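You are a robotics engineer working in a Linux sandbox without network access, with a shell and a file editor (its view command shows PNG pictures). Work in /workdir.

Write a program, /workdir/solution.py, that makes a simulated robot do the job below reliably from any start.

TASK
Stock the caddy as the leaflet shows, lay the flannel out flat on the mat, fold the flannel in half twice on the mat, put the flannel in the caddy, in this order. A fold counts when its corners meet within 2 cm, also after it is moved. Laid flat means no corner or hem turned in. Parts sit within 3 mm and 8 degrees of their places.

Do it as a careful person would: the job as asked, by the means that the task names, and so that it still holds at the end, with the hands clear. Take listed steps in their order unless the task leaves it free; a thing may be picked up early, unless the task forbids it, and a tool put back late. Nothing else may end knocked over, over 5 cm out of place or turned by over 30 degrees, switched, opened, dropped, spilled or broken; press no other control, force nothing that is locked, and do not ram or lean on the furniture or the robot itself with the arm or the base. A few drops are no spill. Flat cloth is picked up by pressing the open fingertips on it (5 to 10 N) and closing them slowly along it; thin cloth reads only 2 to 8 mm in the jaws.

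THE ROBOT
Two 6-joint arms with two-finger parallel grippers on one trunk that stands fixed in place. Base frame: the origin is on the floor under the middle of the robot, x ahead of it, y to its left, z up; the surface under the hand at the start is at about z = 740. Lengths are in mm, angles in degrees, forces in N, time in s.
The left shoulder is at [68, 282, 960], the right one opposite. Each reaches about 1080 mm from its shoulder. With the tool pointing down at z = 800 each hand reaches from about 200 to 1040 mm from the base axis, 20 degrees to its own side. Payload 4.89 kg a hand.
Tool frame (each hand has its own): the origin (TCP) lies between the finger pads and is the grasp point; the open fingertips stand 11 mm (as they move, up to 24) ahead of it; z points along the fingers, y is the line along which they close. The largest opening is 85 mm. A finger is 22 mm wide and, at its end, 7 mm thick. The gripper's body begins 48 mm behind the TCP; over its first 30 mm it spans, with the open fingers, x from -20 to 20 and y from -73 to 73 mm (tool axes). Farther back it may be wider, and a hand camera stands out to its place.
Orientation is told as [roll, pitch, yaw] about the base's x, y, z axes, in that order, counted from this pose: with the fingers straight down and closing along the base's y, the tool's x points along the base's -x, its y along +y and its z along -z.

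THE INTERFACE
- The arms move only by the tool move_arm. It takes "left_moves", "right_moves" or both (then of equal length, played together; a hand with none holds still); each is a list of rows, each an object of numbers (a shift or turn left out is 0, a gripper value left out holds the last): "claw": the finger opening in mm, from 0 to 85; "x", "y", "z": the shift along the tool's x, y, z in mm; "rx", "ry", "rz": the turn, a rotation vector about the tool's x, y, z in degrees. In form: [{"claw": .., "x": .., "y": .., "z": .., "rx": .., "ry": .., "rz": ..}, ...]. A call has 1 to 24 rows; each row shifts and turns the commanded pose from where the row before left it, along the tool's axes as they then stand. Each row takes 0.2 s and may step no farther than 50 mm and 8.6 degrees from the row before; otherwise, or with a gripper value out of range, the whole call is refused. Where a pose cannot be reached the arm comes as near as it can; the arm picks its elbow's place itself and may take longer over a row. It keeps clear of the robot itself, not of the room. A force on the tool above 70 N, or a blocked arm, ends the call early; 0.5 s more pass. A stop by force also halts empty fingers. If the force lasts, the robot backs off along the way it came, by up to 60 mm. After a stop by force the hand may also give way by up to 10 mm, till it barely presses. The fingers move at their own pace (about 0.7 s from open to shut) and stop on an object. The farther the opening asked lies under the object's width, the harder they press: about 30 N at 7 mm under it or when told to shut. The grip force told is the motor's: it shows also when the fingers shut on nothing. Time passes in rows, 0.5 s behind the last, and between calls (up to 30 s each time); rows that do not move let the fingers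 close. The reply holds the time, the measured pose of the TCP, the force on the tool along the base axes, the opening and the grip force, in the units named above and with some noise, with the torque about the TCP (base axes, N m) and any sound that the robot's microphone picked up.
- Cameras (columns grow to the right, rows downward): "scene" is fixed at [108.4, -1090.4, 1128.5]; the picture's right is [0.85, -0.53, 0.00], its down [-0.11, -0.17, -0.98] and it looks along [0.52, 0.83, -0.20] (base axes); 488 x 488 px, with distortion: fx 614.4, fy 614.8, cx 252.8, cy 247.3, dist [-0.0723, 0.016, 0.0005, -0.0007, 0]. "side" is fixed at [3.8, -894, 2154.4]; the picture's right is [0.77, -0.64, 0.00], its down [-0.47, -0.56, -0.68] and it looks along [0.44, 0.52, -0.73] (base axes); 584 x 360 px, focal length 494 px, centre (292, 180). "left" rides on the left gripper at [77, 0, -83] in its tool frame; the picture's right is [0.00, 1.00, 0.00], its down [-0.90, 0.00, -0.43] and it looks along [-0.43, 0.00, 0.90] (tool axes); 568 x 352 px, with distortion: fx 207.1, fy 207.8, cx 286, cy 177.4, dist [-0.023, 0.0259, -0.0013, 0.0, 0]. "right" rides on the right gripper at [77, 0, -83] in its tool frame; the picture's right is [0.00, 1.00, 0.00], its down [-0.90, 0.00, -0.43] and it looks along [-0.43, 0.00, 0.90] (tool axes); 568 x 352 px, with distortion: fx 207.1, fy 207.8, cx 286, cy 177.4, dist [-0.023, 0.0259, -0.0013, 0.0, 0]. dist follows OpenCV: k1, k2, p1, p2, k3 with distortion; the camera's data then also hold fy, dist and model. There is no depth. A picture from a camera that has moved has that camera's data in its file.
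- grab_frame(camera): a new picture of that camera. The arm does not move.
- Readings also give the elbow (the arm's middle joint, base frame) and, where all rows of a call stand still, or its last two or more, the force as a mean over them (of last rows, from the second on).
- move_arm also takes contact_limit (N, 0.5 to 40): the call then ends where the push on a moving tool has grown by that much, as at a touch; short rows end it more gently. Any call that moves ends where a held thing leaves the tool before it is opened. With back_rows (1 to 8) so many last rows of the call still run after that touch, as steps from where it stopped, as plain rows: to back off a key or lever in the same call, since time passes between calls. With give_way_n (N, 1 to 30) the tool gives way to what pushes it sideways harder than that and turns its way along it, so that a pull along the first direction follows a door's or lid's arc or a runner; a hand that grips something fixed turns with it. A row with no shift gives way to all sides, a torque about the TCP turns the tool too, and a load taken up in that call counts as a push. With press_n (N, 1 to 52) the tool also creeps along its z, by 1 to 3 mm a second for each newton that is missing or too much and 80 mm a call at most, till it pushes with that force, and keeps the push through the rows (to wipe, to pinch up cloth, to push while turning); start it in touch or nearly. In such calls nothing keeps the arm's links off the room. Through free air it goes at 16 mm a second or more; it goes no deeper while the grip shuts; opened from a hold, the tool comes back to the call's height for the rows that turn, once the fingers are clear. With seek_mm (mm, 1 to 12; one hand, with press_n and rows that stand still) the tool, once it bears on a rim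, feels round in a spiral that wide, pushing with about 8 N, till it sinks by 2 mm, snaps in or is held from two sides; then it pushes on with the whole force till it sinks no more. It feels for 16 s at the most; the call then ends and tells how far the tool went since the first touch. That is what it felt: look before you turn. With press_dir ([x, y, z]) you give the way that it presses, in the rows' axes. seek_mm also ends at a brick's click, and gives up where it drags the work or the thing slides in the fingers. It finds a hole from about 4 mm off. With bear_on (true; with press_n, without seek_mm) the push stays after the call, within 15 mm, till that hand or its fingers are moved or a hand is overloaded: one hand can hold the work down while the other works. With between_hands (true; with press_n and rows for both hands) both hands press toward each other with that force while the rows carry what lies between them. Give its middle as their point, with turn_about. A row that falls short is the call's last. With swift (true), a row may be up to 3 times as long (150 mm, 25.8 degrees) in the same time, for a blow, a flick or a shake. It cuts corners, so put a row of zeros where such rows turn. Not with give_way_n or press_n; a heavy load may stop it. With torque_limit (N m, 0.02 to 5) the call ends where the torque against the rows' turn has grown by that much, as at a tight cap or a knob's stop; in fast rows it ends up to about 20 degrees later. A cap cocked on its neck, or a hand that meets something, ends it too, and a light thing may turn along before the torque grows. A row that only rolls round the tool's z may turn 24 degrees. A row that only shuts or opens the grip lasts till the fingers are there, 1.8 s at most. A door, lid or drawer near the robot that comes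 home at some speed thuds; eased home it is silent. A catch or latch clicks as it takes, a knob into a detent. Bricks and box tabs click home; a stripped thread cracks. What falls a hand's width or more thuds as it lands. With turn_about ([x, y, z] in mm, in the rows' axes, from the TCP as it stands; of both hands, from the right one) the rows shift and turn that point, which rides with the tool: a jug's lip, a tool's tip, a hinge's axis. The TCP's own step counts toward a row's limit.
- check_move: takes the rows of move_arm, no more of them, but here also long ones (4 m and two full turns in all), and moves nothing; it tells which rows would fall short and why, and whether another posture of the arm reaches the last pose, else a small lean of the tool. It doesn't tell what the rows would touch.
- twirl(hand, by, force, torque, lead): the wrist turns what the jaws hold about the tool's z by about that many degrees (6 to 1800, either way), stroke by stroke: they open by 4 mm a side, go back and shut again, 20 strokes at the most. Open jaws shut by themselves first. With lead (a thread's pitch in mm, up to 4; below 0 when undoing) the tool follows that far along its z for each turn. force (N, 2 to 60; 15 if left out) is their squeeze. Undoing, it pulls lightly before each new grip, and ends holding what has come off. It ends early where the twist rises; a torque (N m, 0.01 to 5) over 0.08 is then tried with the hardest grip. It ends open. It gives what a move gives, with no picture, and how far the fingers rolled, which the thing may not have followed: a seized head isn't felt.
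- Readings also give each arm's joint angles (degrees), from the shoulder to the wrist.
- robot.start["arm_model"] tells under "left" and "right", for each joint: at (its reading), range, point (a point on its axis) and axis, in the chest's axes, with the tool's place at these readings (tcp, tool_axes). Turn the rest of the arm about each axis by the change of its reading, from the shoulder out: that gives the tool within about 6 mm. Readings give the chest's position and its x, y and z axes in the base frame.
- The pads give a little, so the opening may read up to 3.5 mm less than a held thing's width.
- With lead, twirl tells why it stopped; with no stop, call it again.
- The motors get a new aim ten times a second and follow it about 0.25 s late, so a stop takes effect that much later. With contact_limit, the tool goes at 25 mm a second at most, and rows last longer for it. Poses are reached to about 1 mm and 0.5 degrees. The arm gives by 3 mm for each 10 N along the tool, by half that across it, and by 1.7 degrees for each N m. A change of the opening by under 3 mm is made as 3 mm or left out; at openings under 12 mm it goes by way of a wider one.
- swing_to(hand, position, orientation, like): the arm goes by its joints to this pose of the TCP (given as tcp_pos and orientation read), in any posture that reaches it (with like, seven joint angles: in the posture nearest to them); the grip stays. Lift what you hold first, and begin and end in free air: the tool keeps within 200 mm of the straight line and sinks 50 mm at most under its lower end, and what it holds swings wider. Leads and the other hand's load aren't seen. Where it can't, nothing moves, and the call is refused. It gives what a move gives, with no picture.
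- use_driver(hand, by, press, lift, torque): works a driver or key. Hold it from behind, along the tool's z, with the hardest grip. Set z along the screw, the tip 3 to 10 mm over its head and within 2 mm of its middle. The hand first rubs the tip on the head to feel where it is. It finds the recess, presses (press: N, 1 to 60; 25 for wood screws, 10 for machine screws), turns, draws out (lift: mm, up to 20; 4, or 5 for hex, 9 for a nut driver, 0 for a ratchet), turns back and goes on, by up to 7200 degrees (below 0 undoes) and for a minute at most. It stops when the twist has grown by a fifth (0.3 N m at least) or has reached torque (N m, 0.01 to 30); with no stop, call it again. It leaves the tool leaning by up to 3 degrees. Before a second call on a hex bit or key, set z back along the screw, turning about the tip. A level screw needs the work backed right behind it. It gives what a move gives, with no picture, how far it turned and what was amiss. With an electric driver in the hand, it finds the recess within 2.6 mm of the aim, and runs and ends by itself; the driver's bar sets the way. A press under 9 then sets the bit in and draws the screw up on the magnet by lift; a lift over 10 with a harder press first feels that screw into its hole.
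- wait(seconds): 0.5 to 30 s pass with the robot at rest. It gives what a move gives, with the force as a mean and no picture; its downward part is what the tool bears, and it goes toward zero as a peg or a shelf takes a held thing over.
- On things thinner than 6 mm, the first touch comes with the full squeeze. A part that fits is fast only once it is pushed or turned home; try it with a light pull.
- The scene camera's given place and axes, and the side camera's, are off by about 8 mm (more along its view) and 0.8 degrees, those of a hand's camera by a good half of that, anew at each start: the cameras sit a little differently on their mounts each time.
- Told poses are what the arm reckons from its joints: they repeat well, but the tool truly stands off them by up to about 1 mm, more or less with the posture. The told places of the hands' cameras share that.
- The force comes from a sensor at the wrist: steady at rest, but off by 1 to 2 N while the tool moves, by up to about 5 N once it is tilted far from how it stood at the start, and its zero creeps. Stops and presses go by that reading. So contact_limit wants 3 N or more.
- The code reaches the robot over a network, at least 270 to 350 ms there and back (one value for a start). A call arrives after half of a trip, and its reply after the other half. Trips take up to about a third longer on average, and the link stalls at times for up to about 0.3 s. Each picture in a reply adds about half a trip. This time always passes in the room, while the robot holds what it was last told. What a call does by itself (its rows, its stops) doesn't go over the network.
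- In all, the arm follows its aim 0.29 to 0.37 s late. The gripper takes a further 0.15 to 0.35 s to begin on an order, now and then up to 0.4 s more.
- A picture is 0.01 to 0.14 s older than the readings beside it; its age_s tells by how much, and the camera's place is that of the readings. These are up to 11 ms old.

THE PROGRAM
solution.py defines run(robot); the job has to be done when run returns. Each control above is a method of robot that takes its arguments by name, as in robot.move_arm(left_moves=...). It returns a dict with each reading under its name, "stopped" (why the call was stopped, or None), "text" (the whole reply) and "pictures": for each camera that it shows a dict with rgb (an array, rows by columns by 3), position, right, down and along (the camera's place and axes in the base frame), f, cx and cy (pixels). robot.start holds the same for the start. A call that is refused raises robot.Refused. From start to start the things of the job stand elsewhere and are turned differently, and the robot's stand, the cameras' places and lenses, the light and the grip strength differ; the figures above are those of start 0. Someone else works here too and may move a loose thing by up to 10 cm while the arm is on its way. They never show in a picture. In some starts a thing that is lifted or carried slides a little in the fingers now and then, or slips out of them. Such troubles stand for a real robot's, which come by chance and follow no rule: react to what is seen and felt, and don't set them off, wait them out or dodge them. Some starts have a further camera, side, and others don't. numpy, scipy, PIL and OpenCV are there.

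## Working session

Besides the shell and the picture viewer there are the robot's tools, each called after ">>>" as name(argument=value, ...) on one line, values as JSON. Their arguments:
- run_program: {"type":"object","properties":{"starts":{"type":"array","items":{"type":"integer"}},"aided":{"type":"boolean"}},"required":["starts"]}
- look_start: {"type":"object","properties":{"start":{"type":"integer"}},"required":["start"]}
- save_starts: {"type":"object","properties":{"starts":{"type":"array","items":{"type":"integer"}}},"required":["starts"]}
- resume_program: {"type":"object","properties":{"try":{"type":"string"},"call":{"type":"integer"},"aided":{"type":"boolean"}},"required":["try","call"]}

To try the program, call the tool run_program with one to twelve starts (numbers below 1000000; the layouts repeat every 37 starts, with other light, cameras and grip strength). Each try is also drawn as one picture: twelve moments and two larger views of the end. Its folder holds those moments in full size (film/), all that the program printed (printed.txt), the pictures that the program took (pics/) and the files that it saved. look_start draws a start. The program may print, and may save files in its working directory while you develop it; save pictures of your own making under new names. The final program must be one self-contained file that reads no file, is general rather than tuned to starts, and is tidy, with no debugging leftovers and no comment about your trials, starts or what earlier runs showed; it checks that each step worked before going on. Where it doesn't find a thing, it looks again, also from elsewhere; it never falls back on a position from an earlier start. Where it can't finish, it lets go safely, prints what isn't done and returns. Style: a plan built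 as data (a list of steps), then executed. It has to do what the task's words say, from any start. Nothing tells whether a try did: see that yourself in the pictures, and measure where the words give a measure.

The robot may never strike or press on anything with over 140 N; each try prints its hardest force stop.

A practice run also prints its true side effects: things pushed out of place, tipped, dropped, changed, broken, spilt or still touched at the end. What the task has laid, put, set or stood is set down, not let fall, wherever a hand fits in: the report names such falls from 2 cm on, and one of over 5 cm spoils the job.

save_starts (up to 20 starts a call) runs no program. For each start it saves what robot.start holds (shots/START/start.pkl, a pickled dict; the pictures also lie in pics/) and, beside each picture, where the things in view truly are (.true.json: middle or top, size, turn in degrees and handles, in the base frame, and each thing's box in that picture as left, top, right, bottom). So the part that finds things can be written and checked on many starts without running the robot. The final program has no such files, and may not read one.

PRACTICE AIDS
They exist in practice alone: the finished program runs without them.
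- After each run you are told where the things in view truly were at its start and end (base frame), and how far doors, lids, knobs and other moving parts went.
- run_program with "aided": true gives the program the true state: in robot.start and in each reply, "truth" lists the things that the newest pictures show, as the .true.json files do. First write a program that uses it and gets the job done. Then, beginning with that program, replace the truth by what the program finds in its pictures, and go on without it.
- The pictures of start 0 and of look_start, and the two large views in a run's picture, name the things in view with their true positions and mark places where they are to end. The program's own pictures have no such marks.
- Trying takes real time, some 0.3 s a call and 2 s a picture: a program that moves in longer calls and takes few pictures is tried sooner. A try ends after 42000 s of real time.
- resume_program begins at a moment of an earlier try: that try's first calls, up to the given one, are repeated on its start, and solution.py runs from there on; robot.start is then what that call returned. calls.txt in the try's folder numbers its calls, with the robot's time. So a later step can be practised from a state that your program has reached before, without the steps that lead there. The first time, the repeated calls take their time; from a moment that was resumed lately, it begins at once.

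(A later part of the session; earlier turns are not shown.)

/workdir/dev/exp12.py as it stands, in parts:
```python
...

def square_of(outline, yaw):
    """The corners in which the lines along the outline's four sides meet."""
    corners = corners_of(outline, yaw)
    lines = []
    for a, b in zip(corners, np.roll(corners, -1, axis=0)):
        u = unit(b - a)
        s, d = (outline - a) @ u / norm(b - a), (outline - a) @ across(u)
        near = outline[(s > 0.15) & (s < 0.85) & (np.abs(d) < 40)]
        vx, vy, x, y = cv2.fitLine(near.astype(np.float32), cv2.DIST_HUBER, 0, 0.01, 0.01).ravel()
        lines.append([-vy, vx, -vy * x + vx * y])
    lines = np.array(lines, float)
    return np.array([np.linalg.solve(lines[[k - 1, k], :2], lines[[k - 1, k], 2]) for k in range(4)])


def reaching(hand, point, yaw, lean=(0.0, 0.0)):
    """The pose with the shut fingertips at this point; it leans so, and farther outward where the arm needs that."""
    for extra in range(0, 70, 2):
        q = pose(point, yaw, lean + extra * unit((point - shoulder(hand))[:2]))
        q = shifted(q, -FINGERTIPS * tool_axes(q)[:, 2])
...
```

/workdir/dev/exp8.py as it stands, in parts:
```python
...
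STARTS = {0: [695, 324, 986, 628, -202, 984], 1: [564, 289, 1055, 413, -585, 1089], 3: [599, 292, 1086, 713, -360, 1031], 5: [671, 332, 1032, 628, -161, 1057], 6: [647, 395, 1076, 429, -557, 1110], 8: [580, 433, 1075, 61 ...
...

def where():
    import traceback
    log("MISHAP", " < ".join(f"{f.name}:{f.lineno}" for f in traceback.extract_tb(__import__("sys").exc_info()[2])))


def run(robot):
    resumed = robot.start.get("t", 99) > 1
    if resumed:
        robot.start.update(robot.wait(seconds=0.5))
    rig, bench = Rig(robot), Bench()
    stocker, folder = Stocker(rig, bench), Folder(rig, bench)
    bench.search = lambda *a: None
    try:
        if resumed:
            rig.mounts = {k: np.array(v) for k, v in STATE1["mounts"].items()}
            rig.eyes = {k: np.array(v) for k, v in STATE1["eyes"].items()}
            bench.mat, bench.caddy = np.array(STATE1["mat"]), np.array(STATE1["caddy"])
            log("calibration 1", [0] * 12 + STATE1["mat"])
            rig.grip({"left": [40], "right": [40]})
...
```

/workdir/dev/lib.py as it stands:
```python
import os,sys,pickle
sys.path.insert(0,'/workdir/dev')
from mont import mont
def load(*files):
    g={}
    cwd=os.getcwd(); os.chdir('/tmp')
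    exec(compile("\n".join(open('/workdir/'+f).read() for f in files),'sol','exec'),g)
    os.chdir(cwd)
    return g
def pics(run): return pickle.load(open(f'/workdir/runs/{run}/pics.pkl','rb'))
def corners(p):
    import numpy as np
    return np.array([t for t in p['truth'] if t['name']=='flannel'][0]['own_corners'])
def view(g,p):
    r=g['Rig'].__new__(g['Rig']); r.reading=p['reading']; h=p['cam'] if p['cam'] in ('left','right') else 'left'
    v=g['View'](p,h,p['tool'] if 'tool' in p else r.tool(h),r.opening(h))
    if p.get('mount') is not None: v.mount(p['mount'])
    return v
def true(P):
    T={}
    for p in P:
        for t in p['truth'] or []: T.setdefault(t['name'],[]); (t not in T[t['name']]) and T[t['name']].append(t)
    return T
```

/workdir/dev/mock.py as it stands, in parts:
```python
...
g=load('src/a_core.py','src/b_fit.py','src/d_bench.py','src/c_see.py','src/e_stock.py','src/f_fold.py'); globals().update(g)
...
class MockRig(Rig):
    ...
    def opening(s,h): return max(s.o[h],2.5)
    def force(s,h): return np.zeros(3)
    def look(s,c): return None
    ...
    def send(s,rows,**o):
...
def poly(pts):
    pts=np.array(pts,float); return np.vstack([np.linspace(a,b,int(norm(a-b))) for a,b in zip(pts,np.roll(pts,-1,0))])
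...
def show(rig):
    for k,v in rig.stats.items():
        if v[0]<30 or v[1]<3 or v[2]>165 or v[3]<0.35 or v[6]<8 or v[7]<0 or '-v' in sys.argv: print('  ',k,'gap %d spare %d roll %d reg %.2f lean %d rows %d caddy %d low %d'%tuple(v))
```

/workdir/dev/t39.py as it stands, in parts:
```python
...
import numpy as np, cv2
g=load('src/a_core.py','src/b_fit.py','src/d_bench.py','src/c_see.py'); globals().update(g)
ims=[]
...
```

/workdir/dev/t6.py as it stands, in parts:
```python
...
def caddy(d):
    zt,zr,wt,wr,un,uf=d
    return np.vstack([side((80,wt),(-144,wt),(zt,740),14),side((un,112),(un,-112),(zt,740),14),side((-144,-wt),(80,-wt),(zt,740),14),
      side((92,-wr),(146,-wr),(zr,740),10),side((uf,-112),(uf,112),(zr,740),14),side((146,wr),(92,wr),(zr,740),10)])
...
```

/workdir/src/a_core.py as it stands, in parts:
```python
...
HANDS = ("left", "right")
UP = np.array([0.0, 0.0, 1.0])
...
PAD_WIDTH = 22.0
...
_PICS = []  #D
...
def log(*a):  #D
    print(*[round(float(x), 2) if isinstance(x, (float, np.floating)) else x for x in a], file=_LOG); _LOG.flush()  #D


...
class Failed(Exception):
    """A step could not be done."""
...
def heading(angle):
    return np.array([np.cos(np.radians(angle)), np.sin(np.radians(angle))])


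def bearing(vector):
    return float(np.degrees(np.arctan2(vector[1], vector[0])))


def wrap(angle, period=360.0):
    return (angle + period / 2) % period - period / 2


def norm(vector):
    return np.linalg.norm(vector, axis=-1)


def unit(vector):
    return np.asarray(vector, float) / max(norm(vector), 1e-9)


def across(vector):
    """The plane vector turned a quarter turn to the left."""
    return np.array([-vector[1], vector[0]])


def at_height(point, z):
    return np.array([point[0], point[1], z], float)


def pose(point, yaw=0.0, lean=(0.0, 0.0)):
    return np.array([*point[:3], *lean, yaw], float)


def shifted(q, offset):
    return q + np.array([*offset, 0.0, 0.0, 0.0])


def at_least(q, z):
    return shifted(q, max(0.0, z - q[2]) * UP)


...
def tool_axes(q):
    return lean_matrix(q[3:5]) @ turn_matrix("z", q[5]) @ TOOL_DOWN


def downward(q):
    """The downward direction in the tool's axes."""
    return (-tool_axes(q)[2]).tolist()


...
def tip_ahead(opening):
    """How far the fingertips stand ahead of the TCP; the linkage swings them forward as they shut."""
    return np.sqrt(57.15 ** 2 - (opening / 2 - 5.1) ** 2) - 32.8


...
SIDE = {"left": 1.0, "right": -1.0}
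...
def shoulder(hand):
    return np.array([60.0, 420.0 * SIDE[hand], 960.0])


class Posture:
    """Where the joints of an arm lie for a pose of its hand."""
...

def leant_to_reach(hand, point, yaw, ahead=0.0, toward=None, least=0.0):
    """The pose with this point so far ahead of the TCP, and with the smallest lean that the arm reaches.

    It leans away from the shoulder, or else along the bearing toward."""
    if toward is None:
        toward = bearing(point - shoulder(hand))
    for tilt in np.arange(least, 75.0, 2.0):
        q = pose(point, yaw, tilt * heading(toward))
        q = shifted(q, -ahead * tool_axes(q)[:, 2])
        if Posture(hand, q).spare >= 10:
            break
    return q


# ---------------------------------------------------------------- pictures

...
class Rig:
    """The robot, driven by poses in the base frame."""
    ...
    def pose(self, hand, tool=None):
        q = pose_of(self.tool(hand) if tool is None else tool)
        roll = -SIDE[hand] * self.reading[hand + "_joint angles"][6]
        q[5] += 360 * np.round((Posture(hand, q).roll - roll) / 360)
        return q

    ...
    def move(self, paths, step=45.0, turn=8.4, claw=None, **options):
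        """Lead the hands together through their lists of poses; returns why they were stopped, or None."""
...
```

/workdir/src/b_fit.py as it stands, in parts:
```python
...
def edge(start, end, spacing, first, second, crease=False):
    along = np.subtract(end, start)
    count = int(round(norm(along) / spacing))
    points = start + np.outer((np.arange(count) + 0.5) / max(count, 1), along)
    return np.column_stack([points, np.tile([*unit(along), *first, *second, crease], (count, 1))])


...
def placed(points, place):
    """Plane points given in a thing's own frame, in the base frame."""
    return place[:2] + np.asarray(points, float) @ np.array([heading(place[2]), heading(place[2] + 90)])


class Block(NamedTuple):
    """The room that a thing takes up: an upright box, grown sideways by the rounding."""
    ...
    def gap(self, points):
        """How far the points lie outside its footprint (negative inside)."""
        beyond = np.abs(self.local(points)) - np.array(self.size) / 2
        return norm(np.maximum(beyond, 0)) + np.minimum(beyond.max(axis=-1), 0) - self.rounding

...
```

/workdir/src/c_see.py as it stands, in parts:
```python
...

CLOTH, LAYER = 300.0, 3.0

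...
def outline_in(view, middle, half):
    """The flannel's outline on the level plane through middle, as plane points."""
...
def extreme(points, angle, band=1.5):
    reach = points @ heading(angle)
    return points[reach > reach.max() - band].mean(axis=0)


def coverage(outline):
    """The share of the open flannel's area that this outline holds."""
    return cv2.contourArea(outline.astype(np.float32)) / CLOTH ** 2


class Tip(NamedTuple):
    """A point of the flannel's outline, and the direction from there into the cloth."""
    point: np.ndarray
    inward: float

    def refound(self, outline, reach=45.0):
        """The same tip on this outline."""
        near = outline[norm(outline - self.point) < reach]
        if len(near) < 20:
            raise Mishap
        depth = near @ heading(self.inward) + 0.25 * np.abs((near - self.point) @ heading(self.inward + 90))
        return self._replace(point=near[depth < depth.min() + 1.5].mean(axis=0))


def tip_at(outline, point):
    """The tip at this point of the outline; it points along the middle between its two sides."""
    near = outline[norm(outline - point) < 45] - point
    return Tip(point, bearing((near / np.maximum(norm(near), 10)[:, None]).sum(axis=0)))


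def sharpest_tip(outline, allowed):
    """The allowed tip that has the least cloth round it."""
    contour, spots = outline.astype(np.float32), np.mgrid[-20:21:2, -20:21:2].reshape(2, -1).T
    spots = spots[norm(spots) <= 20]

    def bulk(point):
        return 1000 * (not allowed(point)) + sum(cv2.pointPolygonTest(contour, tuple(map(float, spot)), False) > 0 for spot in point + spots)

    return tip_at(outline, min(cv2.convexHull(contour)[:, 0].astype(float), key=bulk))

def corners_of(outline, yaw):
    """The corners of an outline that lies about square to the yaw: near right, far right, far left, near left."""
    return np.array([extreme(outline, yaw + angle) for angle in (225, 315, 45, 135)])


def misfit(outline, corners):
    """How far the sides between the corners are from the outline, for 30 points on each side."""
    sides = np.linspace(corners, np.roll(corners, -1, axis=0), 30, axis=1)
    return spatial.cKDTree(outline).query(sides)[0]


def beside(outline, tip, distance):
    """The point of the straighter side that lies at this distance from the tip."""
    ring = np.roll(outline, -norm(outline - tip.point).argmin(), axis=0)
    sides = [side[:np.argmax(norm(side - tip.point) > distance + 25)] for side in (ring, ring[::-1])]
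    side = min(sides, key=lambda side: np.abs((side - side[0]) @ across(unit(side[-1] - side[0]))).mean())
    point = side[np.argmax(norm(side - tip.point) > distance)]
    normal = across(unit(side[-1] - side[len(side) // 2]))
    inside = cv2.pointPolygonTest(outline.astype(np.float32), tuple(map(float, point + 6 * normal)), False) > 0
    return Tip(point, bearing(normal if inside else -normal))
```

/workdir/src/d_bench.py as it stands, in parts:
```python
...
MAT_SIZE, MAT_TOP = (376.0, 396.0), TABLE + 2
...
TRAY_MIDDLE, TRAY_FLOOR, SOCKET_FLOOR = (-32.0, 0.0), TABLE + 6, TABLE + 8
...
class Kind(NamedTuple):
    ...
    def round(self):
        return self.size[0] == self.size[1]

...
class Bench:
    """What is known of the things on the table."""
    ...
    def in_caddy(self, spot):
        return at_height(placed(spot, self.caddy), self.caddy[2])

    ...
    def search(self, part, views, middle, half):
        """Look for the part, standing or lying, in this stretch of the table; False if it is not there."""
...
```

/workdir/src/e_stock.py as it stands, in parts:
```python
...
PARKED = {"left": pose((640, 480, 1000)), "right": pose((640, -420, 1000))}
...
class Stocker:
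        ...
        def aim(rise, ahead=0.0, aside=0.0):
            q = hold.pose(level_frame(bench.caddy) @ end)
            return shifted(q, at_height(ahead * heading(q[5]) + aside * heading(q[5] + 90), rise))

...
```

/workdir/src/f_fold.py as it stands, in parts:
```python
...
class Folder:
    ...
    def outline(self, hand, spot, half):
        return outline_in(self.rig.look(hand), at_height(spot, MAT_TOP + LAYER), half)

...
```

```bash
cd /workdir; cp src/f_fold.py dev/f_fold_v6old.txt; cp src/c_see.py dev/c_see_v4.txt; cp src/a_core.py dev/a_core_old.txt
python - <<'E'
import re
s=open('src/a_core.py').read()
a=s.index('def leant_to_reach'); b=s.index('# ---------------------------------------------------------------- pictures')
s=s[:a]+'''def leant_to_reach(hand, point, yaw, ahead=0.0, lean=(0.0, 0.0), toward=None):
    """The pose with this point so far ahead of the TCP, and with this lean.

    Where the arm needs that, it leans farther: away from the shoulder, or else along the bearing toward."""
    way = heading(bearing(point - shoulder(hand)) if toward is None else toward)
    for extra in np.arange(0.0, 70.0 - norm(lean), 2.0):
        q = pose(point, yaw, lean + extra * way)
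        q = shifted(q, -ahead * tool_axes(q)[:, 2])
        if Posture(hand, q).spare >= 10:
            break
    return q


'''+s[b:]
open('src/a_core.py','w').write(s)
s=open('src/c_see.py').read()
s=s.replace("CLOTH, LAYER = 300.0, 3.0","CLOTH, LAYER = 310.0, 3.0")
a=s.index('def beside(')
s=s[:a].rstrip()+'\n'
s=s.replace('''class Tip(NamedTuple):
    """A point of the flannel's outline, and the direction from there into the cloth."""
    point: np.ndarray
    inward: float

    def refound(self, outline, reach=45.0):
        """The same tip on this outline."""
        near = outline[norm(outline - self.point) < reach]
        if len(near) < 20:
            raise Mishap
        depth = near @ heading(self.inward) + 0.25 * np.abs((near - self.point) @ heading(self.inward + 90))
        return self._replace(point=near[depth < depth.min() + 1.5].mean(axis=0))
''','''class Tip(NamedTuple):
    """A point of the flannel's outline, and the direction from there into the cloth."""
    point: np.ndarray
    inward: float

    def inside(self, depth):
        return self.point + depth * heading(self.inward)

    def offsets(self, outline, reach):
        """How far inward and how far aside the outline's points within reach lie."""
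        near = outline[norm(outline - self.point) < reach] - self.point
        if len(near) < 20:
            raise Mishap
        return near @ heading(self.inward), near @ heading(self.inward + 90)

    def refound(self, outline):
        """The same tip on this outline."""
        depth, aside = self.offsets(outline, 45.0)
        rank = depth + 0.25 * np.abs(aside)
        best = rank < rank.min() + 1.5
        return self._replace(point=self.inside(depth[best].mean()) + aside[best].mean() * heading(self.inward + 90))


class Edge(Tip):
    """A point on a straight stretch of the outline."""

    def refound(self, outline):
        return self._replace(point=self.inside(np.median(self.offsets(outline, 25.0)[0])))
''')
s=s.replace('''def misfit(outline''','''def square_of(outline, yaw):
    """The same corners, as the points in which the lines along the four sides meet."""
    corners, lines = corners_of(outline, yaw), []
    for start, end in zip(corners, np.roll(corners, -1, axis=0)):
        share, aside = (outline - start) @ unit(end - start) / max(norm(end - start), 1.0), (outline - start) @ across(unit(end - start))
        side = outline[(np.abs(share - 0.5) < 0.35) & (np.abs(aside) < 40)]
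        if len(side) < 20:
            raise Mishap
        dx, dy, x, y = cv2.fitLine(side.astype(np.float32), cv2.DIST_HUBER, 0, 0.01, 0.01).ravel()
        lines.append([dy, -dx, dy * x - dx * y])
    return np.array([np.linalg.lstsq(pair[:, :2], pair[:, 2], rcond=None)[0] for pair in np.stack([np.roll(lines, 1, axis=0), lines], 1).astype(float)])


def sides_of(corners):
    return norm(np.roll(corners, -1, axis=0) - corners)


def misfit(outline''')
open('src/c_see.py','w').write(s)
E
grep -n "leant_to_reach" src/e_stock.py src/d_bench.py src/b_fit.py; grep -h "^STATE" runs/021_start*/log.txt | wc -l
```

```text
src/e_stock.py:174:            q = leant_to_reach(hand, at_height(spot[:2] - 50 * heading(yaw), 920), yaw)
12
```

```bash
cd /workdir; cat > src/f_fold.py <<'E'


# ---------------------------------------------------------------- handling the flannel

FINGERTIPS = tip_ahead(0.0)
PINCH_FORCE, WIPE_FORCE, STIFFNESS = 5.0, 3.0, 0.75
SHUTTING = np.array([1, 1, 1, 0.6, 0.3, 0, 0])
UPRIGHT = np.zeros((2, 2))
CLEAR = pose((600, -120, 950), 20)


class Pinch(NamedTuple):
    """A way to take the flannel: how far from its edge, with which opening, and how far the fingers lean toward the cloth."""
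    bite: float
    opening: float
    lean: float = 0.0

    def deeper(self, by):
        return Pinch(self.bite + by, self.opening + by, self.lean)


CORNER_PINCH, HEM_PINCH = Pinch(14.0, 40.0), Pinch(15.0, 40.0)


class Hands:
    """What the hands do with cloth. Spots on the mat count from its near right corner."""

    def __init__(self, rig, bench):
        self.rig, self.bench = rig, bench
        self.reversed = dict.fromkeys(HANDS, 0.0)

    @property
    def yaw(self):
        return self.bench.mat[2]

    def on_mat(self, x, y, rise=0.0):
        return at_height(placed(np.array([x, y]) - np.array(MAT_SIZE) / 2, self.bench.mat), MAT_TOP + rise)

    def over_mat(self, point):
        return Block(self.bench.mat, MAT_SIZE, MAT_TOP).gap(point) < 5

    def fingertips(self, hand):
        q = self.rig.aim[hand]
        return q[:3] + FINGERTIPS * tool_axes(q)[:, 2]

    def span(self):
        return norm(self.fingertips("left") - self.fingertips("right"))

    def along(self):
        return bearing(self.fingertips("left") - self.fingertips("right"))

    def holds(self, hand):
        return 0.45 < self.rig.opening(hand) < 20

    def go(self, paths, **options):
        """Move the hands, and make sure that they get there."""
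        stopped = self.rig.move(paths, **options)
        if stopped:
            log("SHORT", stopped)  #D
            raise Mishap

    def carry(self, paths, **options):
        """Move the hands, and make sure that they still hold the flannel."""
        self.go(paths, **options)
        if not all(map(self.holds, paths)):
            log("LOST")  #D
            raise Mishap

    def outline(self, hand, spot, half):
        return outline_in(self.rig.look(hand), at_height(spot, MAT_TOP + LAYER), half)

    def overview(self, hands=HANDS):
        """The flannel's outline, seen from high above the mat; of the hands only these move."""
        goals = {"left": leant_to_reach("left", self.on_mat(150, 180, 345), 0.0), "right": CLEAR}
        self.go({hand: [at_least(self.rig.aim[hand], 880), goals[hand]] for hand in hands}, claw={"left": 85})
        log("OVERVIEW")  #D
        return self.outline("left", self.bench.mat, 300)

    def over(self, hand, tip, pinch, yaw, rise):
        """The pose in which the open fingertips stand so far above the cloth, in front of the tip."""
        point = at_height(tip.inside(pinch.bite), MAT_TOP + 4 + rise)
        toward = tip.inward + 180 * (heading(tip.inward) @ (point - shoulder(hand))[:2] < 0)
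        q = leant_to_reach(hand, point, yaw + wrap(tip.inward - yaw, 180), tip_ahead(pinch.opening), pinch.lean * heading(tip.inward), toward)
        return shifted(q, PAD_WIDTH / 2 * np.sin(np.radians(norm(q[3:5]))) * UP)

    def take(self, holds):
        """Look closely at each hand's tip and pinch it up; a hold is a tip, a pinch and about the hand's yaw."""
        rig = self.rig

        def lookout(hand, tip, pinch, yaw, rise=75.0):
            return self.over(hand, tip, pinch._replace(lean=pinch.lean * (hand == "right")), yaw, rise)

        self.go({hand: [at_least(rig.aim[hand], 880), lookout(hand, *hold, 130), lookout(hand, *hold)] for hand, hold in holds.items()},
                claw={hand: pinch.opening for hand, (_, pinch, _) in holds.items()})
        tips = {hand: tip.refound(self.outline(hand, tip.point, 90)) for hand, (tip, _, _) in holds.items()}
        for hand, (_, pinch, yaw) in holds.items():
            tip = tips[hand]
            for attempt in range(3):
                log("PINCH", hand, holds[hand][0].point, tip.point, tip.inward, norm(self.over(hand, tip, pinch, yaw, 0)[3:5]))  #D
                self.go({hand: [self.over(hand, tip, pinch, yaw, rise) for rise in (45, 15, 0)]})
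                if V.get("peek"): rig.look(hand)  #D
                rig.grip({hand: pinch.opening * SHUTTING}, press_n=PINCH_FORCE, press_dir=downward(rig.aim[hand]))
                rig.move({hand: [shifted(rig.aim[hand], 4 * UP)]})
                log("HOLDS", hand, rig.opening(hand))  #D
                if V.get("peek"): rig.look(hand)  #D
                if self.holds(hand):
                    break
                pinch = pinch.deeper(4.0)
                self.go({hand: [lookout(hand, tip, pinch, yaw)]}, claw={hand: pinch.opening})
                tip = tip.refound(self.outline(hand, tip.point, 90))
            else:
                raise Mishap
            self.reversed[hand] = 180.0 * (abs(wrap(tip.inward - rig.aim[hand][5])) > 90)

    def one_sided(self, senses, widths):
        """Take the pressed jaws through these openings, so that the finger on the side of each hand's sense stays in place."""
        steps = [(float(width), float(np.clip(before - width, -8, 8) / 2)) for before, width in zip(widths, widths[1:])]
        self.rig.send({hand: [{"claw": float(widths[0])}] * 3 + [row for width, way in steps for row in ({"claw": width}, {"y": sense * way})] + [{}]
                       for hand, sense in senses.items()}, press_n=4.0)
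        self.rig.aim.update({hand: self.rig.pose(hand) for hand in senses})

    def wipe(self, start, end, yaw, opening):
        """Drag the top layer from start to end with the left hand's fingertips."""
        first, last = (leant_to_reach("left", at_height(point, MAT_TOP + 7), yaw, tip_ahead(opening)) for point in (start, end))
        self.go({"left": [shifted(first, rise * UP) for rise in (100, 20, 0)]}, claw={"left": opening})
        self.rig.move({"left": [first] * 4 + [last] * 2}, step=np.clip(norm(end - start) / 5, 5, 12), press_n=WIPE_FORCE)
        self.go({"left": [shifted(self.rig.aim["left"], 40 * UP)]})

    def let_go(self, hands):
        """Press the pinched corners on the ground and open the fingers on them, which draws the pinch out again."""
        rig = self.rig
        rig.grip({hand: [0, 0, 0, 0, 18, 18, 32, 32, 42, 42, 50] for hand in hands}, press_n=4.0)
        rig.move({hand: [shifted(rig.aim[hand], 70 * UP)] for hand in hands}, step=35)
        for hand in hands: rig.look(hand)  #D

    def put_down(self):
        """Bring the flannel down on the mat, if a hand still holds it, and open the hands."""
        rig = self.rig
        hand = next(filter(self.holds, HANDS), None)
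        for other in HANDS[::-1]:
            if other != hand:
                rig.grip({other: [50]})
                rig.move({other: [at_least(rig.aim[other], 900), PARKED[other]]})
        if hand:
            rig.move({hand: [self.held(hand, self.on_mat(*station), self.yaw + 45) for station in ((170, 170, 430), (70, 70, 25))]})
            rig.grip({hand: [50]})

    def held(self, hand, point, inward, lean=(0.0, 0.0)):
        """The pose in which the hand holds its tip at this point, with the cloth toward inward."""
        return leant_to_reach(hand, point, wrap(inward - self.reversed[hand]), FINGERTIPS, lean)

    def holding(self, point, along, span, splay=0.0, leans=UPRIGHT):
        """The poses in which the hands hold a line that runs from this point; the tips are turned off it by splay."""
        end = point + at_height(span * heading(along), 0)
        return {"left": self.held("left", end, along + 180 + splay, leans[0]), "right": self.held("right", point, along - splay, leans[1])}

    def follow(self, stations, **options):
        self.carry({hand: [poses[hand] for poses in stations] for hand in HANDS}, **options)

    def stretch(self, poses, span, most, pull=3.0):
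        """Widen the span until the cloth between the hands is taut; poses(span) tells where the hands are."""
        rig, pulls = self.rig, []
        for span in np.arange(span, max(span + 1, most), 7.0):
            self.follow([poses(span)] * 3)
            pulls.append((rig.force("right") - rig.force("left"))[:2] @ heading(self.along()) / 2)
            if pulls[-1] - min(pulls) > 0.7 * pull:
                break
        log("STRETCH", span, np.round(np.array(pulls) - min(pulls), 1).tolist())  #D
        return span - max(pulls[-1] - min(pulls) - pull, 0) / STIFFNESS


def leans_of(poses):
    return np.array([poses[hand][3:5] for hand in HANDS])


# ---------------------------------------------------------------- spreading the flannel

FLING = ((95, 330), (-30, 320), (75, 320), (195, 300), (225, 320), (205, 280), (205, 150), (145, 50), (45, 28), (25, 8))


class Spreader(Hands):
    """Lays the flannel out flat."""

    def draw_out(self, tip):
        """Lift the flannel by this tip and draw it across the mat; returns the tip that trails behind."""
        def on_diagonal(ahead, rise):
            return self.held("left", self.on_mat(ahead, ahead + 15, rise), self.yaw + 225)

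        self.take({"left": (tip, CORNER_PINCH, 0.0)})
        path = [shifted(self.rig.aim["left"], 150 * UP), on_diagonal(58, 435)] + [on_diagonal(5, 435)] * 4
        self.carry({"left": path + [on_diagonal(40, 385), on_diagonal(207, 170), on_diagonal(302, 25)]}, step=38)
        self.go({"right": [leant_to_reach("right", self.on_mat(40, 40, 200), 45.0)]}, claw={"right": 50})
        log("TAILPIC")  #D
        outline = self.outline("right", self.on_mat(100, 100), 190)
        return tip_at(outline, extreme(outline, self.yaw + 225))

    def take_diagonal(self, tip):
        """Get the flannel by two opposite corners."""
        for least in (390, 390, 380, 340):
            tip = self.draw_out(tip)
            length = norm(tip.point - self.fingertips("left")[:2])
            log("TAIL", tip.point, tip.inward, length)  #D
            if length > least:
                return self.take({"right": (tip, CORNER_PINCH, 45.0)})
            self.rig.grip({"left": [50]})
            self.go({"left": [shifted(self.rig.aim["left"], 80 * UP)], "right": [CLEAR]})
        raise Mishap

    def open_up(self, outline):
        """Get the heaped flannel by two neighbouring corners: lay it as a triangle, and change the left hand over to the apex."""
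        tip = tip_at(outline, extreme(outline, self.yaw + 233)) if V["first"] == "near" else sharpest_tip(outline, self.over_mat)
        self.take_diagonal(tip)
        span = self.span() - 10
        leans = leans_of(self.holding(self.on_mat(260, 30, 290), self.yaw + 90, span + 20))

        def poses(span, ahead=260.0, rise=290.0):
            return self.holding(self.on_mat(ahead, 30, rise), self.yaw + 90, span, 0.0, min(1.0, rise / 250) * leans)

        self.follow([poses(span, 90, 150), poses(span)], step=35)
        span = self.stretch(poses, span, min(span + 70, 430), 1.5)
        log("LAY triangle", span)  #D
        self.follow([poses(span, 260, 255), poses(span, 150, 130), poses(span, 50, 40), poses(span, 15, 12)], step=35)
        self.let_go(["left"])
        outline = self.overview(["left"])
        apex = tip_at(outline, extreme(outline, self.yaw))
        way = 70 * heading(bearing(apex.point - self.fingertips("right")[:2]) - 96)
        self.wipe(apex.inside(32), apex.inside(32) + way, 0.0, 0.0)
        outline = self.overview(["left"])
        self.take({"left": (tip_at(outline, extreme(outline, self.yaw - 15)), CORNER_PINCH, 0.0)})
        log("SPAN", self.span())  #D
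        if not 170 < self.span() < 320:
            raise Mishap

    def take_near_hem(self, corners):
        along = bearing(corners[3] - corners[0])
        self.take({"right": (Tip(corners[0], along - 45), CORNER_PINCH, 45.0), "left": (Tip(corners[3], along - 135), CORNER_PINCH, -45.0)})

    def draw_over_edge(self):
        """Hang the held hem before the table and draw the flannel up over the edge, which smooths out its other end."""
        span, turn = self.span() - 10, self.yaw + 90 - self.along()

        def poses(span, ahead=-50.0, rise=335.0, share=0.0):
            lean = np.array([[8.0, 0.0], [30.0, 22.0]]) * min(1.0, rise / 150)
            return self.holding(self.on_mat(ahead, 25, rise), self.yaw + 90 - share * turn, span, 0.0, lean)

        self.follow([poses(span, 35, 150, 1.0), poses(span, 35, 300, 0.7), poses(span, 10, 335, 0.35), poses(span)], step=35)
        span = self.stretch(poses, span, 310)
        log("LAY edge", span)  #D
        self.follow([poses(span, *station) for station in ((-80, 335), (-80, 170), (200, 200), (235, 150), (235, 20))], step=30)
        self.rig.grip(dict.fromkeys(HANDS, [30]))
        self.go({hand: [shifted(self.rig.aim[hand], (-10, -10, 70))] for hand in HANDS})

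    def fling(self, corners):
        """Lift the near hem, pull it taut, fling the flannel out over the mat and draw it back."""
        rig, splay, side = self.rig, 45.0, 25.0
        grip = V["grips"][min(self.flings, len(V["grips"]) - 1)]  #D
        self.flings += 1  #D
        if grip == "H":  #D
            along, splay, side = bearing(corners[3] - corners[0]), 90.0, 15.0 + 34  #D
            tips = {"right": Tip(corners[0], along - 45), "left": Tip(corners[3], along - 135)}  #D
            at = lambda hand, rise: self.over(hand, Tip(tips[hand].point - SIDE[hand] * 20 * heading(along), along - 90), Pinch(14, 28), 0.0, rise)  #D
            self.go({hand: [at_least(rig.aim[hand], 880), at(hand, 130), at(hand, 75)] for hand in HANDS}, claw=dict.fromkeys(HANDS, 28))  #D
            tips = {hand: tip.refound(self.outline(hand, tip.point, 90)) for hand, tip in tips.items()}  #D
            tips = {hand: tip._replace(point=tip.inside(-2)) for hand, tip in tips.items()}  #D
            self.go({hand: [at(hand, rise) for rise in (45, 15, 0)] for hand in HANDS})  #D
            self.one_sided({"left": -1, "right": 1}, (28, 21, 14, 0))  #D
            rig.move({hand: [shifted(rig.aim[hand], 4 * UP)] for hand in HANDS})  #D
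            log("HOLDS H", rig.opening("left"), rig.opening("right"))  #D
            for hand in HANDS: rig.look(hand)  #D
            self.reversed = dict.fromkeys(HANDS, 0.0)  #D
            if not all(map(self.holds, HANDS)): grip, splay, side = "S", 45.0, 25.0; rig.grip(dict.fromkeys(HANDS, [30]))  #D
        if grip != "H":  #D
            self.take_near_hem(corners)
        span = self.span() - 10
        leans = leans_of(self.holding(self.on_mat(225, side, 325), self.yaw + 90, 290, splay))

        def poses(span, ahead=125.0, rise=330.0):
            landing = 35.0 * (grip == "L") * np.clip(1.2 - rise / 120, 0, 1) * heading(self.yaw + np.array([-45, 45])).T
            return self.holding(self.on_mat(ahead, side, rise + 0.17 * norm(landing[0])), self.yaw + 90, span, splay, min(1.0, rise / 280) * leans + landing)

        self.follow([poses(span, 65, 150), poses(span)], step=35)
        span = self.stretch(poses, span, 320)
        log("LAY fling", grip, span)  #D
        self.follow([poses(span, 175)] * 4)
        self.follow([poses(span, *station) for station in FLING], step=149, turn=25, swift=True)
        for hand in HANDS: rig.look(hand)  #D
        if grip == "H":  #D
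            self.one_sided({"left": -1, "right": 1}, (0, 14, 22, 30, 38))  #D
            rig.move({hand: [shifted(rig.aim[hand], 70 * UP)] for hand in HANDS}, step=35)  #D
            for hand in HANDS: rig.look(hand)  #D
            return  #D
        self.let_go(HANDS)

    def iron(self, tip, hand):  #D
        at = lambda depth, rise: self.over(hand, tip, Pinch(depth, 0.0), 0.0, rise)  #D
        log("IRON", hand, tip.point, norm(at(0, 0)[3:5]))  #D
        self.go({hand: [at_least(self.rig.aim[hand], 880), at(55, 100), at(55, 60)]}, claw={hand: 0})  #D
        self.rig.look(hand)  #D
        self.go({hand: [at(55, 20), at(55, 3), at(10, 2)]}, step=12)  #D
        self.rig.grip({hand: [0, 0, 0, 0, 0, 18, 18, 30, 30]}, press_n=5.0)  #D
        self.go({hand: [at(10, 60), at(55, 60)]})  #D
        self.rig.look(hand)  #D

    def is_flat(self, outline):
        corners = square_of(outline, self.yaw)
        sides, stray = sides_of(corners), misfit(outline, corners).max()
        log("FLAT?", coverage(outline), sides, stray, misfit(outline, corners)[:, 0])  #D
        return np.abs(sides - CLOTH).max() < 14 and stray < 14

    def spread(self):
        self.flings, last = 0, None
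        for _ in range(12):
            try:
                outline = self.overview()
                if last == "fling" and coverage(outline) > 0.85:
                    for k, hand in ((0, "right"), (3, "left"), (2, "left"), (1, "left")):  #D
                        c = np.array([t for t in _PICS[OV[0] if k else -1]["truth"] if t["name"] == "flannel"][0]["own_corners"])  #D
                        if k == 0: OV[0], ironed, sq = len(_PICS) - 1, False, square_of(outline, self.yaw)  #D
                        if c[norm(c[:, :2] - sq[k]).argmin(), 2] > 751:  #D
                            self.iron(Tip(sq[k], self.yaw + 45 + 90 * k), hand); ironed = True  #D
                            if hand == "right": self.go({"right": [CLEAR]})  #D
                    if ironed: outline = self.overview()  #D
                    if self.is_flat(outline) or self.flings >= 2 or self.rig.reading["t"] > LIMIT:
                        return square_of(outline, self.yaw)
                if self.rig.reading["t"] > LIMIT: raise Failed  #D
                corners = corners_of(outline, self.yaw)
                hem = sides_of(corners)[3]
                log("HEM", hem, coverage(outline), misfit(outline, corners)[3].max())  #D
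                if not 210 < hem < 335 or coverage(outline) < 0.4:
                    self.open_up(outline)
                    self.draw_over_edge()
                    last = "open"
                elif hem > 285 and (last != "fling" or coverage(outline) > 0.85):
                    self.fling(corners)
                    last = "fling"
                else:
                    self.take_near_hem(corners)
                    self.draw_over_edge()
                    last = "edge"
            except Mishap:
                where()  #D
                self.put_down()
        raise Failed("the flannel would not lie flat")


# ---------------------------------------------------------------- folding the flannel

class Folder(Spreader):
    """Folds the flannel and puts it away."""

    def lay(self, lift, goal, along, trailing, path, leans):
        """Lift the line between the hands and draw it down to the goal, with the flannel trailing toward that bearing; let go there.

        The path lists how far behind the goal and how far above it the line is, and the share of their leans that the hands have."""
        start, first, span, taken = self.fingertips("right"), self.along(), self.span(), leans_of(self.rig.aim)

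        def place(behind, rise):
            return goal + at_height(behind * heading(trailing), rise)

        def poses(behind, rise, share):
            return self.holding(place(behind, rise), along, span, 0.0, share * np.array(leans))

        top, turning = start + lift[-1], np.linspace(0, 1, 2 + int(abs(along - first) / 25))[1:-1]
        self.follow([self.holding(start + way, first, span, 0.0, taken) for way in lift[:1]], step=22)
        self.rig.look("left")  #D
        self.follow([self.holding(start + way, first, span, 0.0, taken) for way in lift[1:]]
                    + [self.holding(top + share * (place(*path[0][:2]) - top), first + share * (along - first), span, 0.0, taken + share * (leans - taken)) for share in turning]
                    + [poses(*path[0])], step=25)
        self.rig.look("scene")  #D
        self.follow([poses(*station) for station in path[1:]], step=20)
        for hand in HANDS: self.rig.look(hand)  #D
        self.rig.grip(dict.fromkeys(HANDS, [16]))
        _, rise, share = path[-1]
        self.go({hand: [poses(-22, height, share)[hand] for height in (rise, 60, 140)] for hand in HANDS}, step=20)

    def fold_once(self, corners):
        """Lift the flannel by the middles of its side hems, and lay it down doubled, with the fold along the mat's right edge."""
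        left, right = (corners[[2, 0]] + corners[[3, 1]]) / 2 - V["offset"] / 2 * unit(corners[1] - corners[0])
        along = bearing(left - right)
        self.take({"right": (Edge(right, along), HEM_PINCH, 90.0), "left": (Edge(left, along + 180), HEM_PINCH, 90.0)})
        self.lay([(0, 0, 80), (0, 0, 155)], self.on_mat(25, 28), self.yaw + 3, self.yaw + 93,
                 [(170, 150, 1), (125, 110, 1), (60, 55, 0.7), (0, 8, 0.3)], [(0, 15), (20, 35)])
        corners = square_of(self.overview(), self.yaw)
        log("FOLDED1", sides_of(corners), (corners - self.on_mat(0, 0)[:2]).round().tolist())  #D
        return corners

    def fold_again(self, corners):
        """Lift the doubled flannel by the middles of its fold and of its lower hem, and lay it down with the new fold at the near side."""
        along = bearing(corners[1] - corners[0]) + 90
        fold = Edge(corners[:2].mean(axis=0), along)
        hem = Edge(fold.inside((corners[2:].mean(axis=0) - fold.point) @ heading(along)), along + 180)
        if V["wipe"]:
            self.wipe(hem.inside(45), hem.inside(45 + V["wipe"]), along - 180, 85.0)
        V["peek"] = 1  #D
        self.take({"left": (hem, Pinch(4.0 + 11 * np.cos(np.radians(V["lean"])), V["left"], V["lean"]), -90.0), "right": (fold, Pinch(21.0, V["right"], 32.0), -90.0)})
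        V["peek"] = 0  #D
        self.lay([(0, 0, 65), (0, 0, 158)], self.on_mat(45, 45), self.yaw + 90, self.yaw,
                 [(170, 155, 1), (125, 110, 1), (60, 55, 1), (0, 14, 1)], [(0, -V["lean"]), (0, 32)])
        corners = square_of(self.overview(), self.yaw)
        log("FOLDED2", sides_of(corners), (corners - self.on_mat(0, 0)[:2]).round().tolist())  #D
        return corners

    def stow(self, corners):
        """Take the folded flannel by its fold, and lay it in the caddy's tray."""
        rig, bench, along = self.rig, self.bench, bearing(corners[3] - corners[0])
        ends = {"left": (Tip(corners[3], along + 180), Pinch(20.0, 38.0, 8.0)), "right": (Tip(corners[0], along), Pinch(24.0, 38.0, 30.0))}
        inward = heading(along - 90)

        def over(hand, rise):
            return shifted(self.over(hand, *ends[hand], -90.0, rise), at_height(11 * inward, 3))

        self.go({hand: [at_least(rig.aim[hand], 900), over(hand, 130), over(hand, 30), over(hand, 0)] for hand in HANDS}, claw=dict.fromkeys(HANDS, 38))
        rig.look("left")  #D
        self.one_sided(dict.fromkeys(HANDS, 1), (38, 30, 22, 14, 0))
        log("HOLDS stow", rig.opening("left"), rig.opening("right"))  #D
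        self.reversed = {"left": 0.0, "right": 180.0}
        goal = at_height(bench.in_caddy(np.add(TRAY_MIDDLE, (-38, 6 - self.span() / 2))), TRAY_FLOOR)
        self.lay([at_height(25 * inward, 70), at_height(80 * inward, 150), at_height(90 * inward, 215)], goal, bench.caddy[2] + 90, bench.caddy[2],
                 [(115, 215, 1), (115, 140, 1), (85, 100, 1), (40, 50, 1), (0, 15, 1)], leans_of(rig.aim))
        self.go({"right": [PARKED["right"]], "left": [leant_to_reach("left", at_height(bench.in_caddy(np.add(TRAY_MIDDLE, (50, 0))), 960), 0.0)]}, claw={"left": 85})
        log("STOWED")  #D
        rig.look("left")
E
python - <<'E'
import re,glob
S={}
for s in (0,1,3,5,6,8,9,13,14,15,18,24):
    L=open(f'/workdir/runs/021_start{s}/log.txt').read()
    d=eval(re.search(r'^STATE (.*)$',L,re.M).group(1))
    import numpy as np
    S[s]={'mounts':{k:np.round(v,3).tolist() for k,v in d['mounts'].items()},'mat':np.round(d['mat'],2).tolist(),'caddy':np.round(d['caddy'],2).tolist(),'eyes':{k:np.round(v,6).tolist() for k,v in d['eyes'].items()}}
open('/workdir/dev/states.py','w').write('\n\nSTATES = '+repr(S)+'\n'+[l for l in open('/workdir/dev/exp8.py') if l.startswith('STARTS')][0]+'''

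def where():
    import traceback
    log("MISHAP", " < ".join(f"{f.name}:{f.lineno}" for f in traceback.extract_tb(__import__("sys").exc_info()[2])))


def known(robot, rig, bench, start=None):
    if start is None:
        here = np.r_[robot.start["left_tcp_pos"], robot.start["right_tcp_pos"]]
        start = min(STARTS, key=lambda s: norm(here - STARTS[s]))
    state = STATES[start]
    rig.mounts = {k: np.array(v) for k, v in state["mounts"].items()}
    rig.eyes = {k: np.array(v) for k, v in state["eyes"].items()}
    bench.mat, bench.caddy = np.array(state["mat"]), np.array(state["caddy"])
    log("calibration 1", [0] * 12 + state["mat"])
    return start
''')
E
cat > dev/exp13.py <<'E'


LIMIT, OV = 260, [0]
KEYS = ("first", "grips", "offset", "wipe", "lean", "left", "right")
VARIANTS = {0: ("near", "SL", 9, 0, 25, 36, 44), 1: ("near", "LH", 0, 11, 25, 36, 44), 3: ("near", "HS", 4, 6, 25, 28, 34),
            5: ("near", "LS", 9, 0, 30, 28, 34), 6: ("near", "HL", 0, 11, 30, 28, 34), 8: ("near", "SH", 4, 6, 25, 36, 34),
            9: ("near", "HL", 9, 0, 25, 36, 34), 13: ("near", "SL", 0, 11, 25, 36, 34), 14: ("near", "LH", 4, 6, 30, 36, 44),
            15: ("near", "LS", 9, 0, 25, 28, 44), 18: ("near", "HS", 0, 11, 25, 28, 44), 24: ("near", "LH", 4, 6, 30, 28, 34)}
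V = {}


def run(robot):
    rig, bench = Rig(robot), Bench()
    folder = Folder(rig, bench)
    try:
        V.update(zip(KEYS, VARIANTS[known(robot, rig, bench)]))
        log("VARIANT", V)
        rig.move({hand: [at_least(rig.aim[hand], 930), PARKED[hand]] for hand in HANDS})
        folder.stow(folder.fold_again(folder.fold_once(folder.spread())))
    except (Mishap, Failed, robot.Refused):
        where()
        log(__import__("sys").exc_info()[1])
        rig.look("scene")
    finally:
        pickle.dump(_PICS, open("pics.pkl", "wb"))
E
cat > dev/t41.py <<'E'
from mock import *
exec(open('/workdir/dev/states.py').read(),g); exec(open('/workdir/dev/'+sys.argv[1]).read(),g); g['where']=lambda: print(traceback.format_exc())
Tip.refound=lambda s,o: s; Edge.refound=lambda s,o: s
for cxy in [(813,-40),(813,60),(763,-140)]:
  for var in eval(sys.argv[2]):
    V=g['V']; V.update(zip(g['KEYS'],g['VARIANTS'][var]))
    print(cxy,var); rig=MockRig(); b=bench(*cxy); f=Folder(rig,b); f.flings=0
    P=lambda x,y: f.on_mat(x,y)[:2]
    Q=lambda *c: poly([P(*p) for p in c])
    outs=[]; f.outline=lambda h,s,half: outs.pop(0) if half>100 else None
    rig.q['left']=leant_to_reach("left", f.on_mat(150,180, 345), 0.0); rig.q['right']=CLEAR.copy(); rig.aim=dict(rig.q)
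    outs[:]=[Q((15,30),(200,150),(300,315),(130,220)),Q((10,20),(225,240),(10,455)),Q((10,20),(275,195),(225,240),(10,455))]
    f.open_up(Q((110,110),(250,150),(260,260),(140,250))); f.draw_over_edge()
    c=np.array([P(15,15),P(325,15),P(325,325),P(15,325)])
    outs[:]=[Q((15,15),(325,15),(325,325),(15,325))]*3+[Q((10,12),(320,28),(312,185),(2,170)),Q((28,22),(183,22),(183,180),(28,180))]
    f.overview(); f.take_near_hem(c); f.draw_over_edge(); f.overview(); f.fling(c)
    for k,h in ((0, "right"), (3, "left"), (2, "left"), (1, "left")):
        f.iron(Tip(c[k],45+90*k),h)
        if h=='right': f.go({'right':[CLEAR]})
    f.overview()
    f.stow(f.fold_again(f.fold_once(c))); show(rig); print('   t',round(rig.reading['t']))
E
cd dev; python t41.py exp13.py "[1,6]" 2>&1 | tail -70
```

```text
(813, -40) 1
   overview gap 174 spare 1 roll 100 reg 1.00 lean 16 rows 35 caddy 49 low 102
   lay<fold_once gap 76 spare 10 roll 80 reg 0.96 lean 40 rows 46 caddy 5 low 3
   t 305
(813, -40) 6
   overview gap 174 spare 1 roll 100 reg 1.00 lean 16 rows 35 caddy 49 low 102
   lay<fold_once gap 76 spare 10 roll 80 reg 0.96 lean 40 rows 46 caddy 5 low 3
   t 310
(813, 60) 1
   lay<fold_once gap 36 spare 10 roll 72 reg 0.86 lean 40 rows 46 caddy 5 low 3
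   t 308
(813, 60) 6
   lay<fold_once gap 36 spare 10 roll 72 reg 0.86 lean 40 rows 46 caddy 5 low 3
   t 313
(763, -140) 1
   lay<fold_once gap 100 spare 11 roll 87 reg 0.95 lean 40 rows 46 caddy 6 low 3
   t 303
(763, -140) 6
   lay<fold_once gap 100 spare 11 roll 87 reg 0.95 lean 40 rows 46 caddy 6 low 3
   t 308
```

```bash
cd /workdir; python - <<'E'
s=open('src/f_fold.py').read()
s=s.replace("for hand in hands}, press_n=4.0)\n        rig.move({hand: [shifted(rig.aim[hand], 70","for hand in hands}, press_n=4.0, press_dir=downward(rig.aim[hands[0]]))\n        rig.move({hand: [shifted(rig.aim[hand], 70")
s=s.replace("(0, 8, 0.3)], [(0, 15)","(0, 8, 0.1)], [(0, 15)").replace("(-38, 6 - self.span()","(-37, 10 - self.span()").replace("15.0 + 34","15.0 + 31")
s=s.replace("self.on_mat(150, 180, 345)","self.on_mat(155, 180, 335)")
open('src/f_fold.py','w').write(s)
E
cd dev; python t41.py exp13.py "[1]" 2>&1 | tail -30; cd ..; dev/build.sh src/a_core.py src/b_fit.py src/d_bench.py src/c_see.py src/e_stock.py src/f_fold.py dev/states.py dev/exp13.py
cd dev; cat > t42.py <<'E'
from lib import *
import numpy as np, re
g=load('src/a_core.py','src/b_fit.py','src/d_bench.py','src/c_see.py'); globals().update(g)
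for r,i in (('021_start14',44),('021_start18',63),('021_start1',68),('021_start5',63),('037_start1',0),('021_start0',14)):
    P=pics(r); v=view(g,P[i]); c=corners(P[i]); o=outline_in(v,at_height(c.mean(0),745),300)
    try:
        s=square_of(o,0); print(r,round(coverage(o),2),sides_of(s).round(),misfit(o,s).max().round(),sides_of(corners_of(o,0)).round(), Tip(s[0],45).refound(o).point, Edge(s[:2].mean(0),90).refound(o).point-s[:2].mean(0))
    except Mishap: print(r,'mishap')
E
python t42.py
```

```text
(813, -40) 1
   overview gap 174 spare 1 roll 100 reg 1.00 lean 16 rows 34 caddy 49 low 102
   t 305
(813, 60) 1
   t 308
(763, -140) 1
   t 303
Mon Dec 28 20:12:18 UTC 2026
021_start14 0.97 [297. 318. 307. 293.] 18.0 [292. 321. 303. 294.] [607.8 204.1] [0. 1.]
021_start18 0.91 [297. 260. 314. 318.] 15.0 [282. 284. 308. 307.] [622.   63.3] [ 0.  -0.7]
021_start1 0.81 [272. 214. 324. 322.] 28.0 [264. 272. 306. 307.] [688.  125.3] [ 0.  -0.1]
021_start5 0.94 [304. 322. 313. 275.] 16.0 [304. 301. 297. 269.] [605.3 133.3] [ 0.  -4.4]
037_start1 0.52 [315. 156. 320. 157.] 9.0 [317. 146. 313. 155.] [671.8 134.2] [0.  0.5]
021_start0 0.19 [211. 110.  49. 236.] 33.0 [170. 117.  91. 190.] [648.1 212.8] [0.  4.8]
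```

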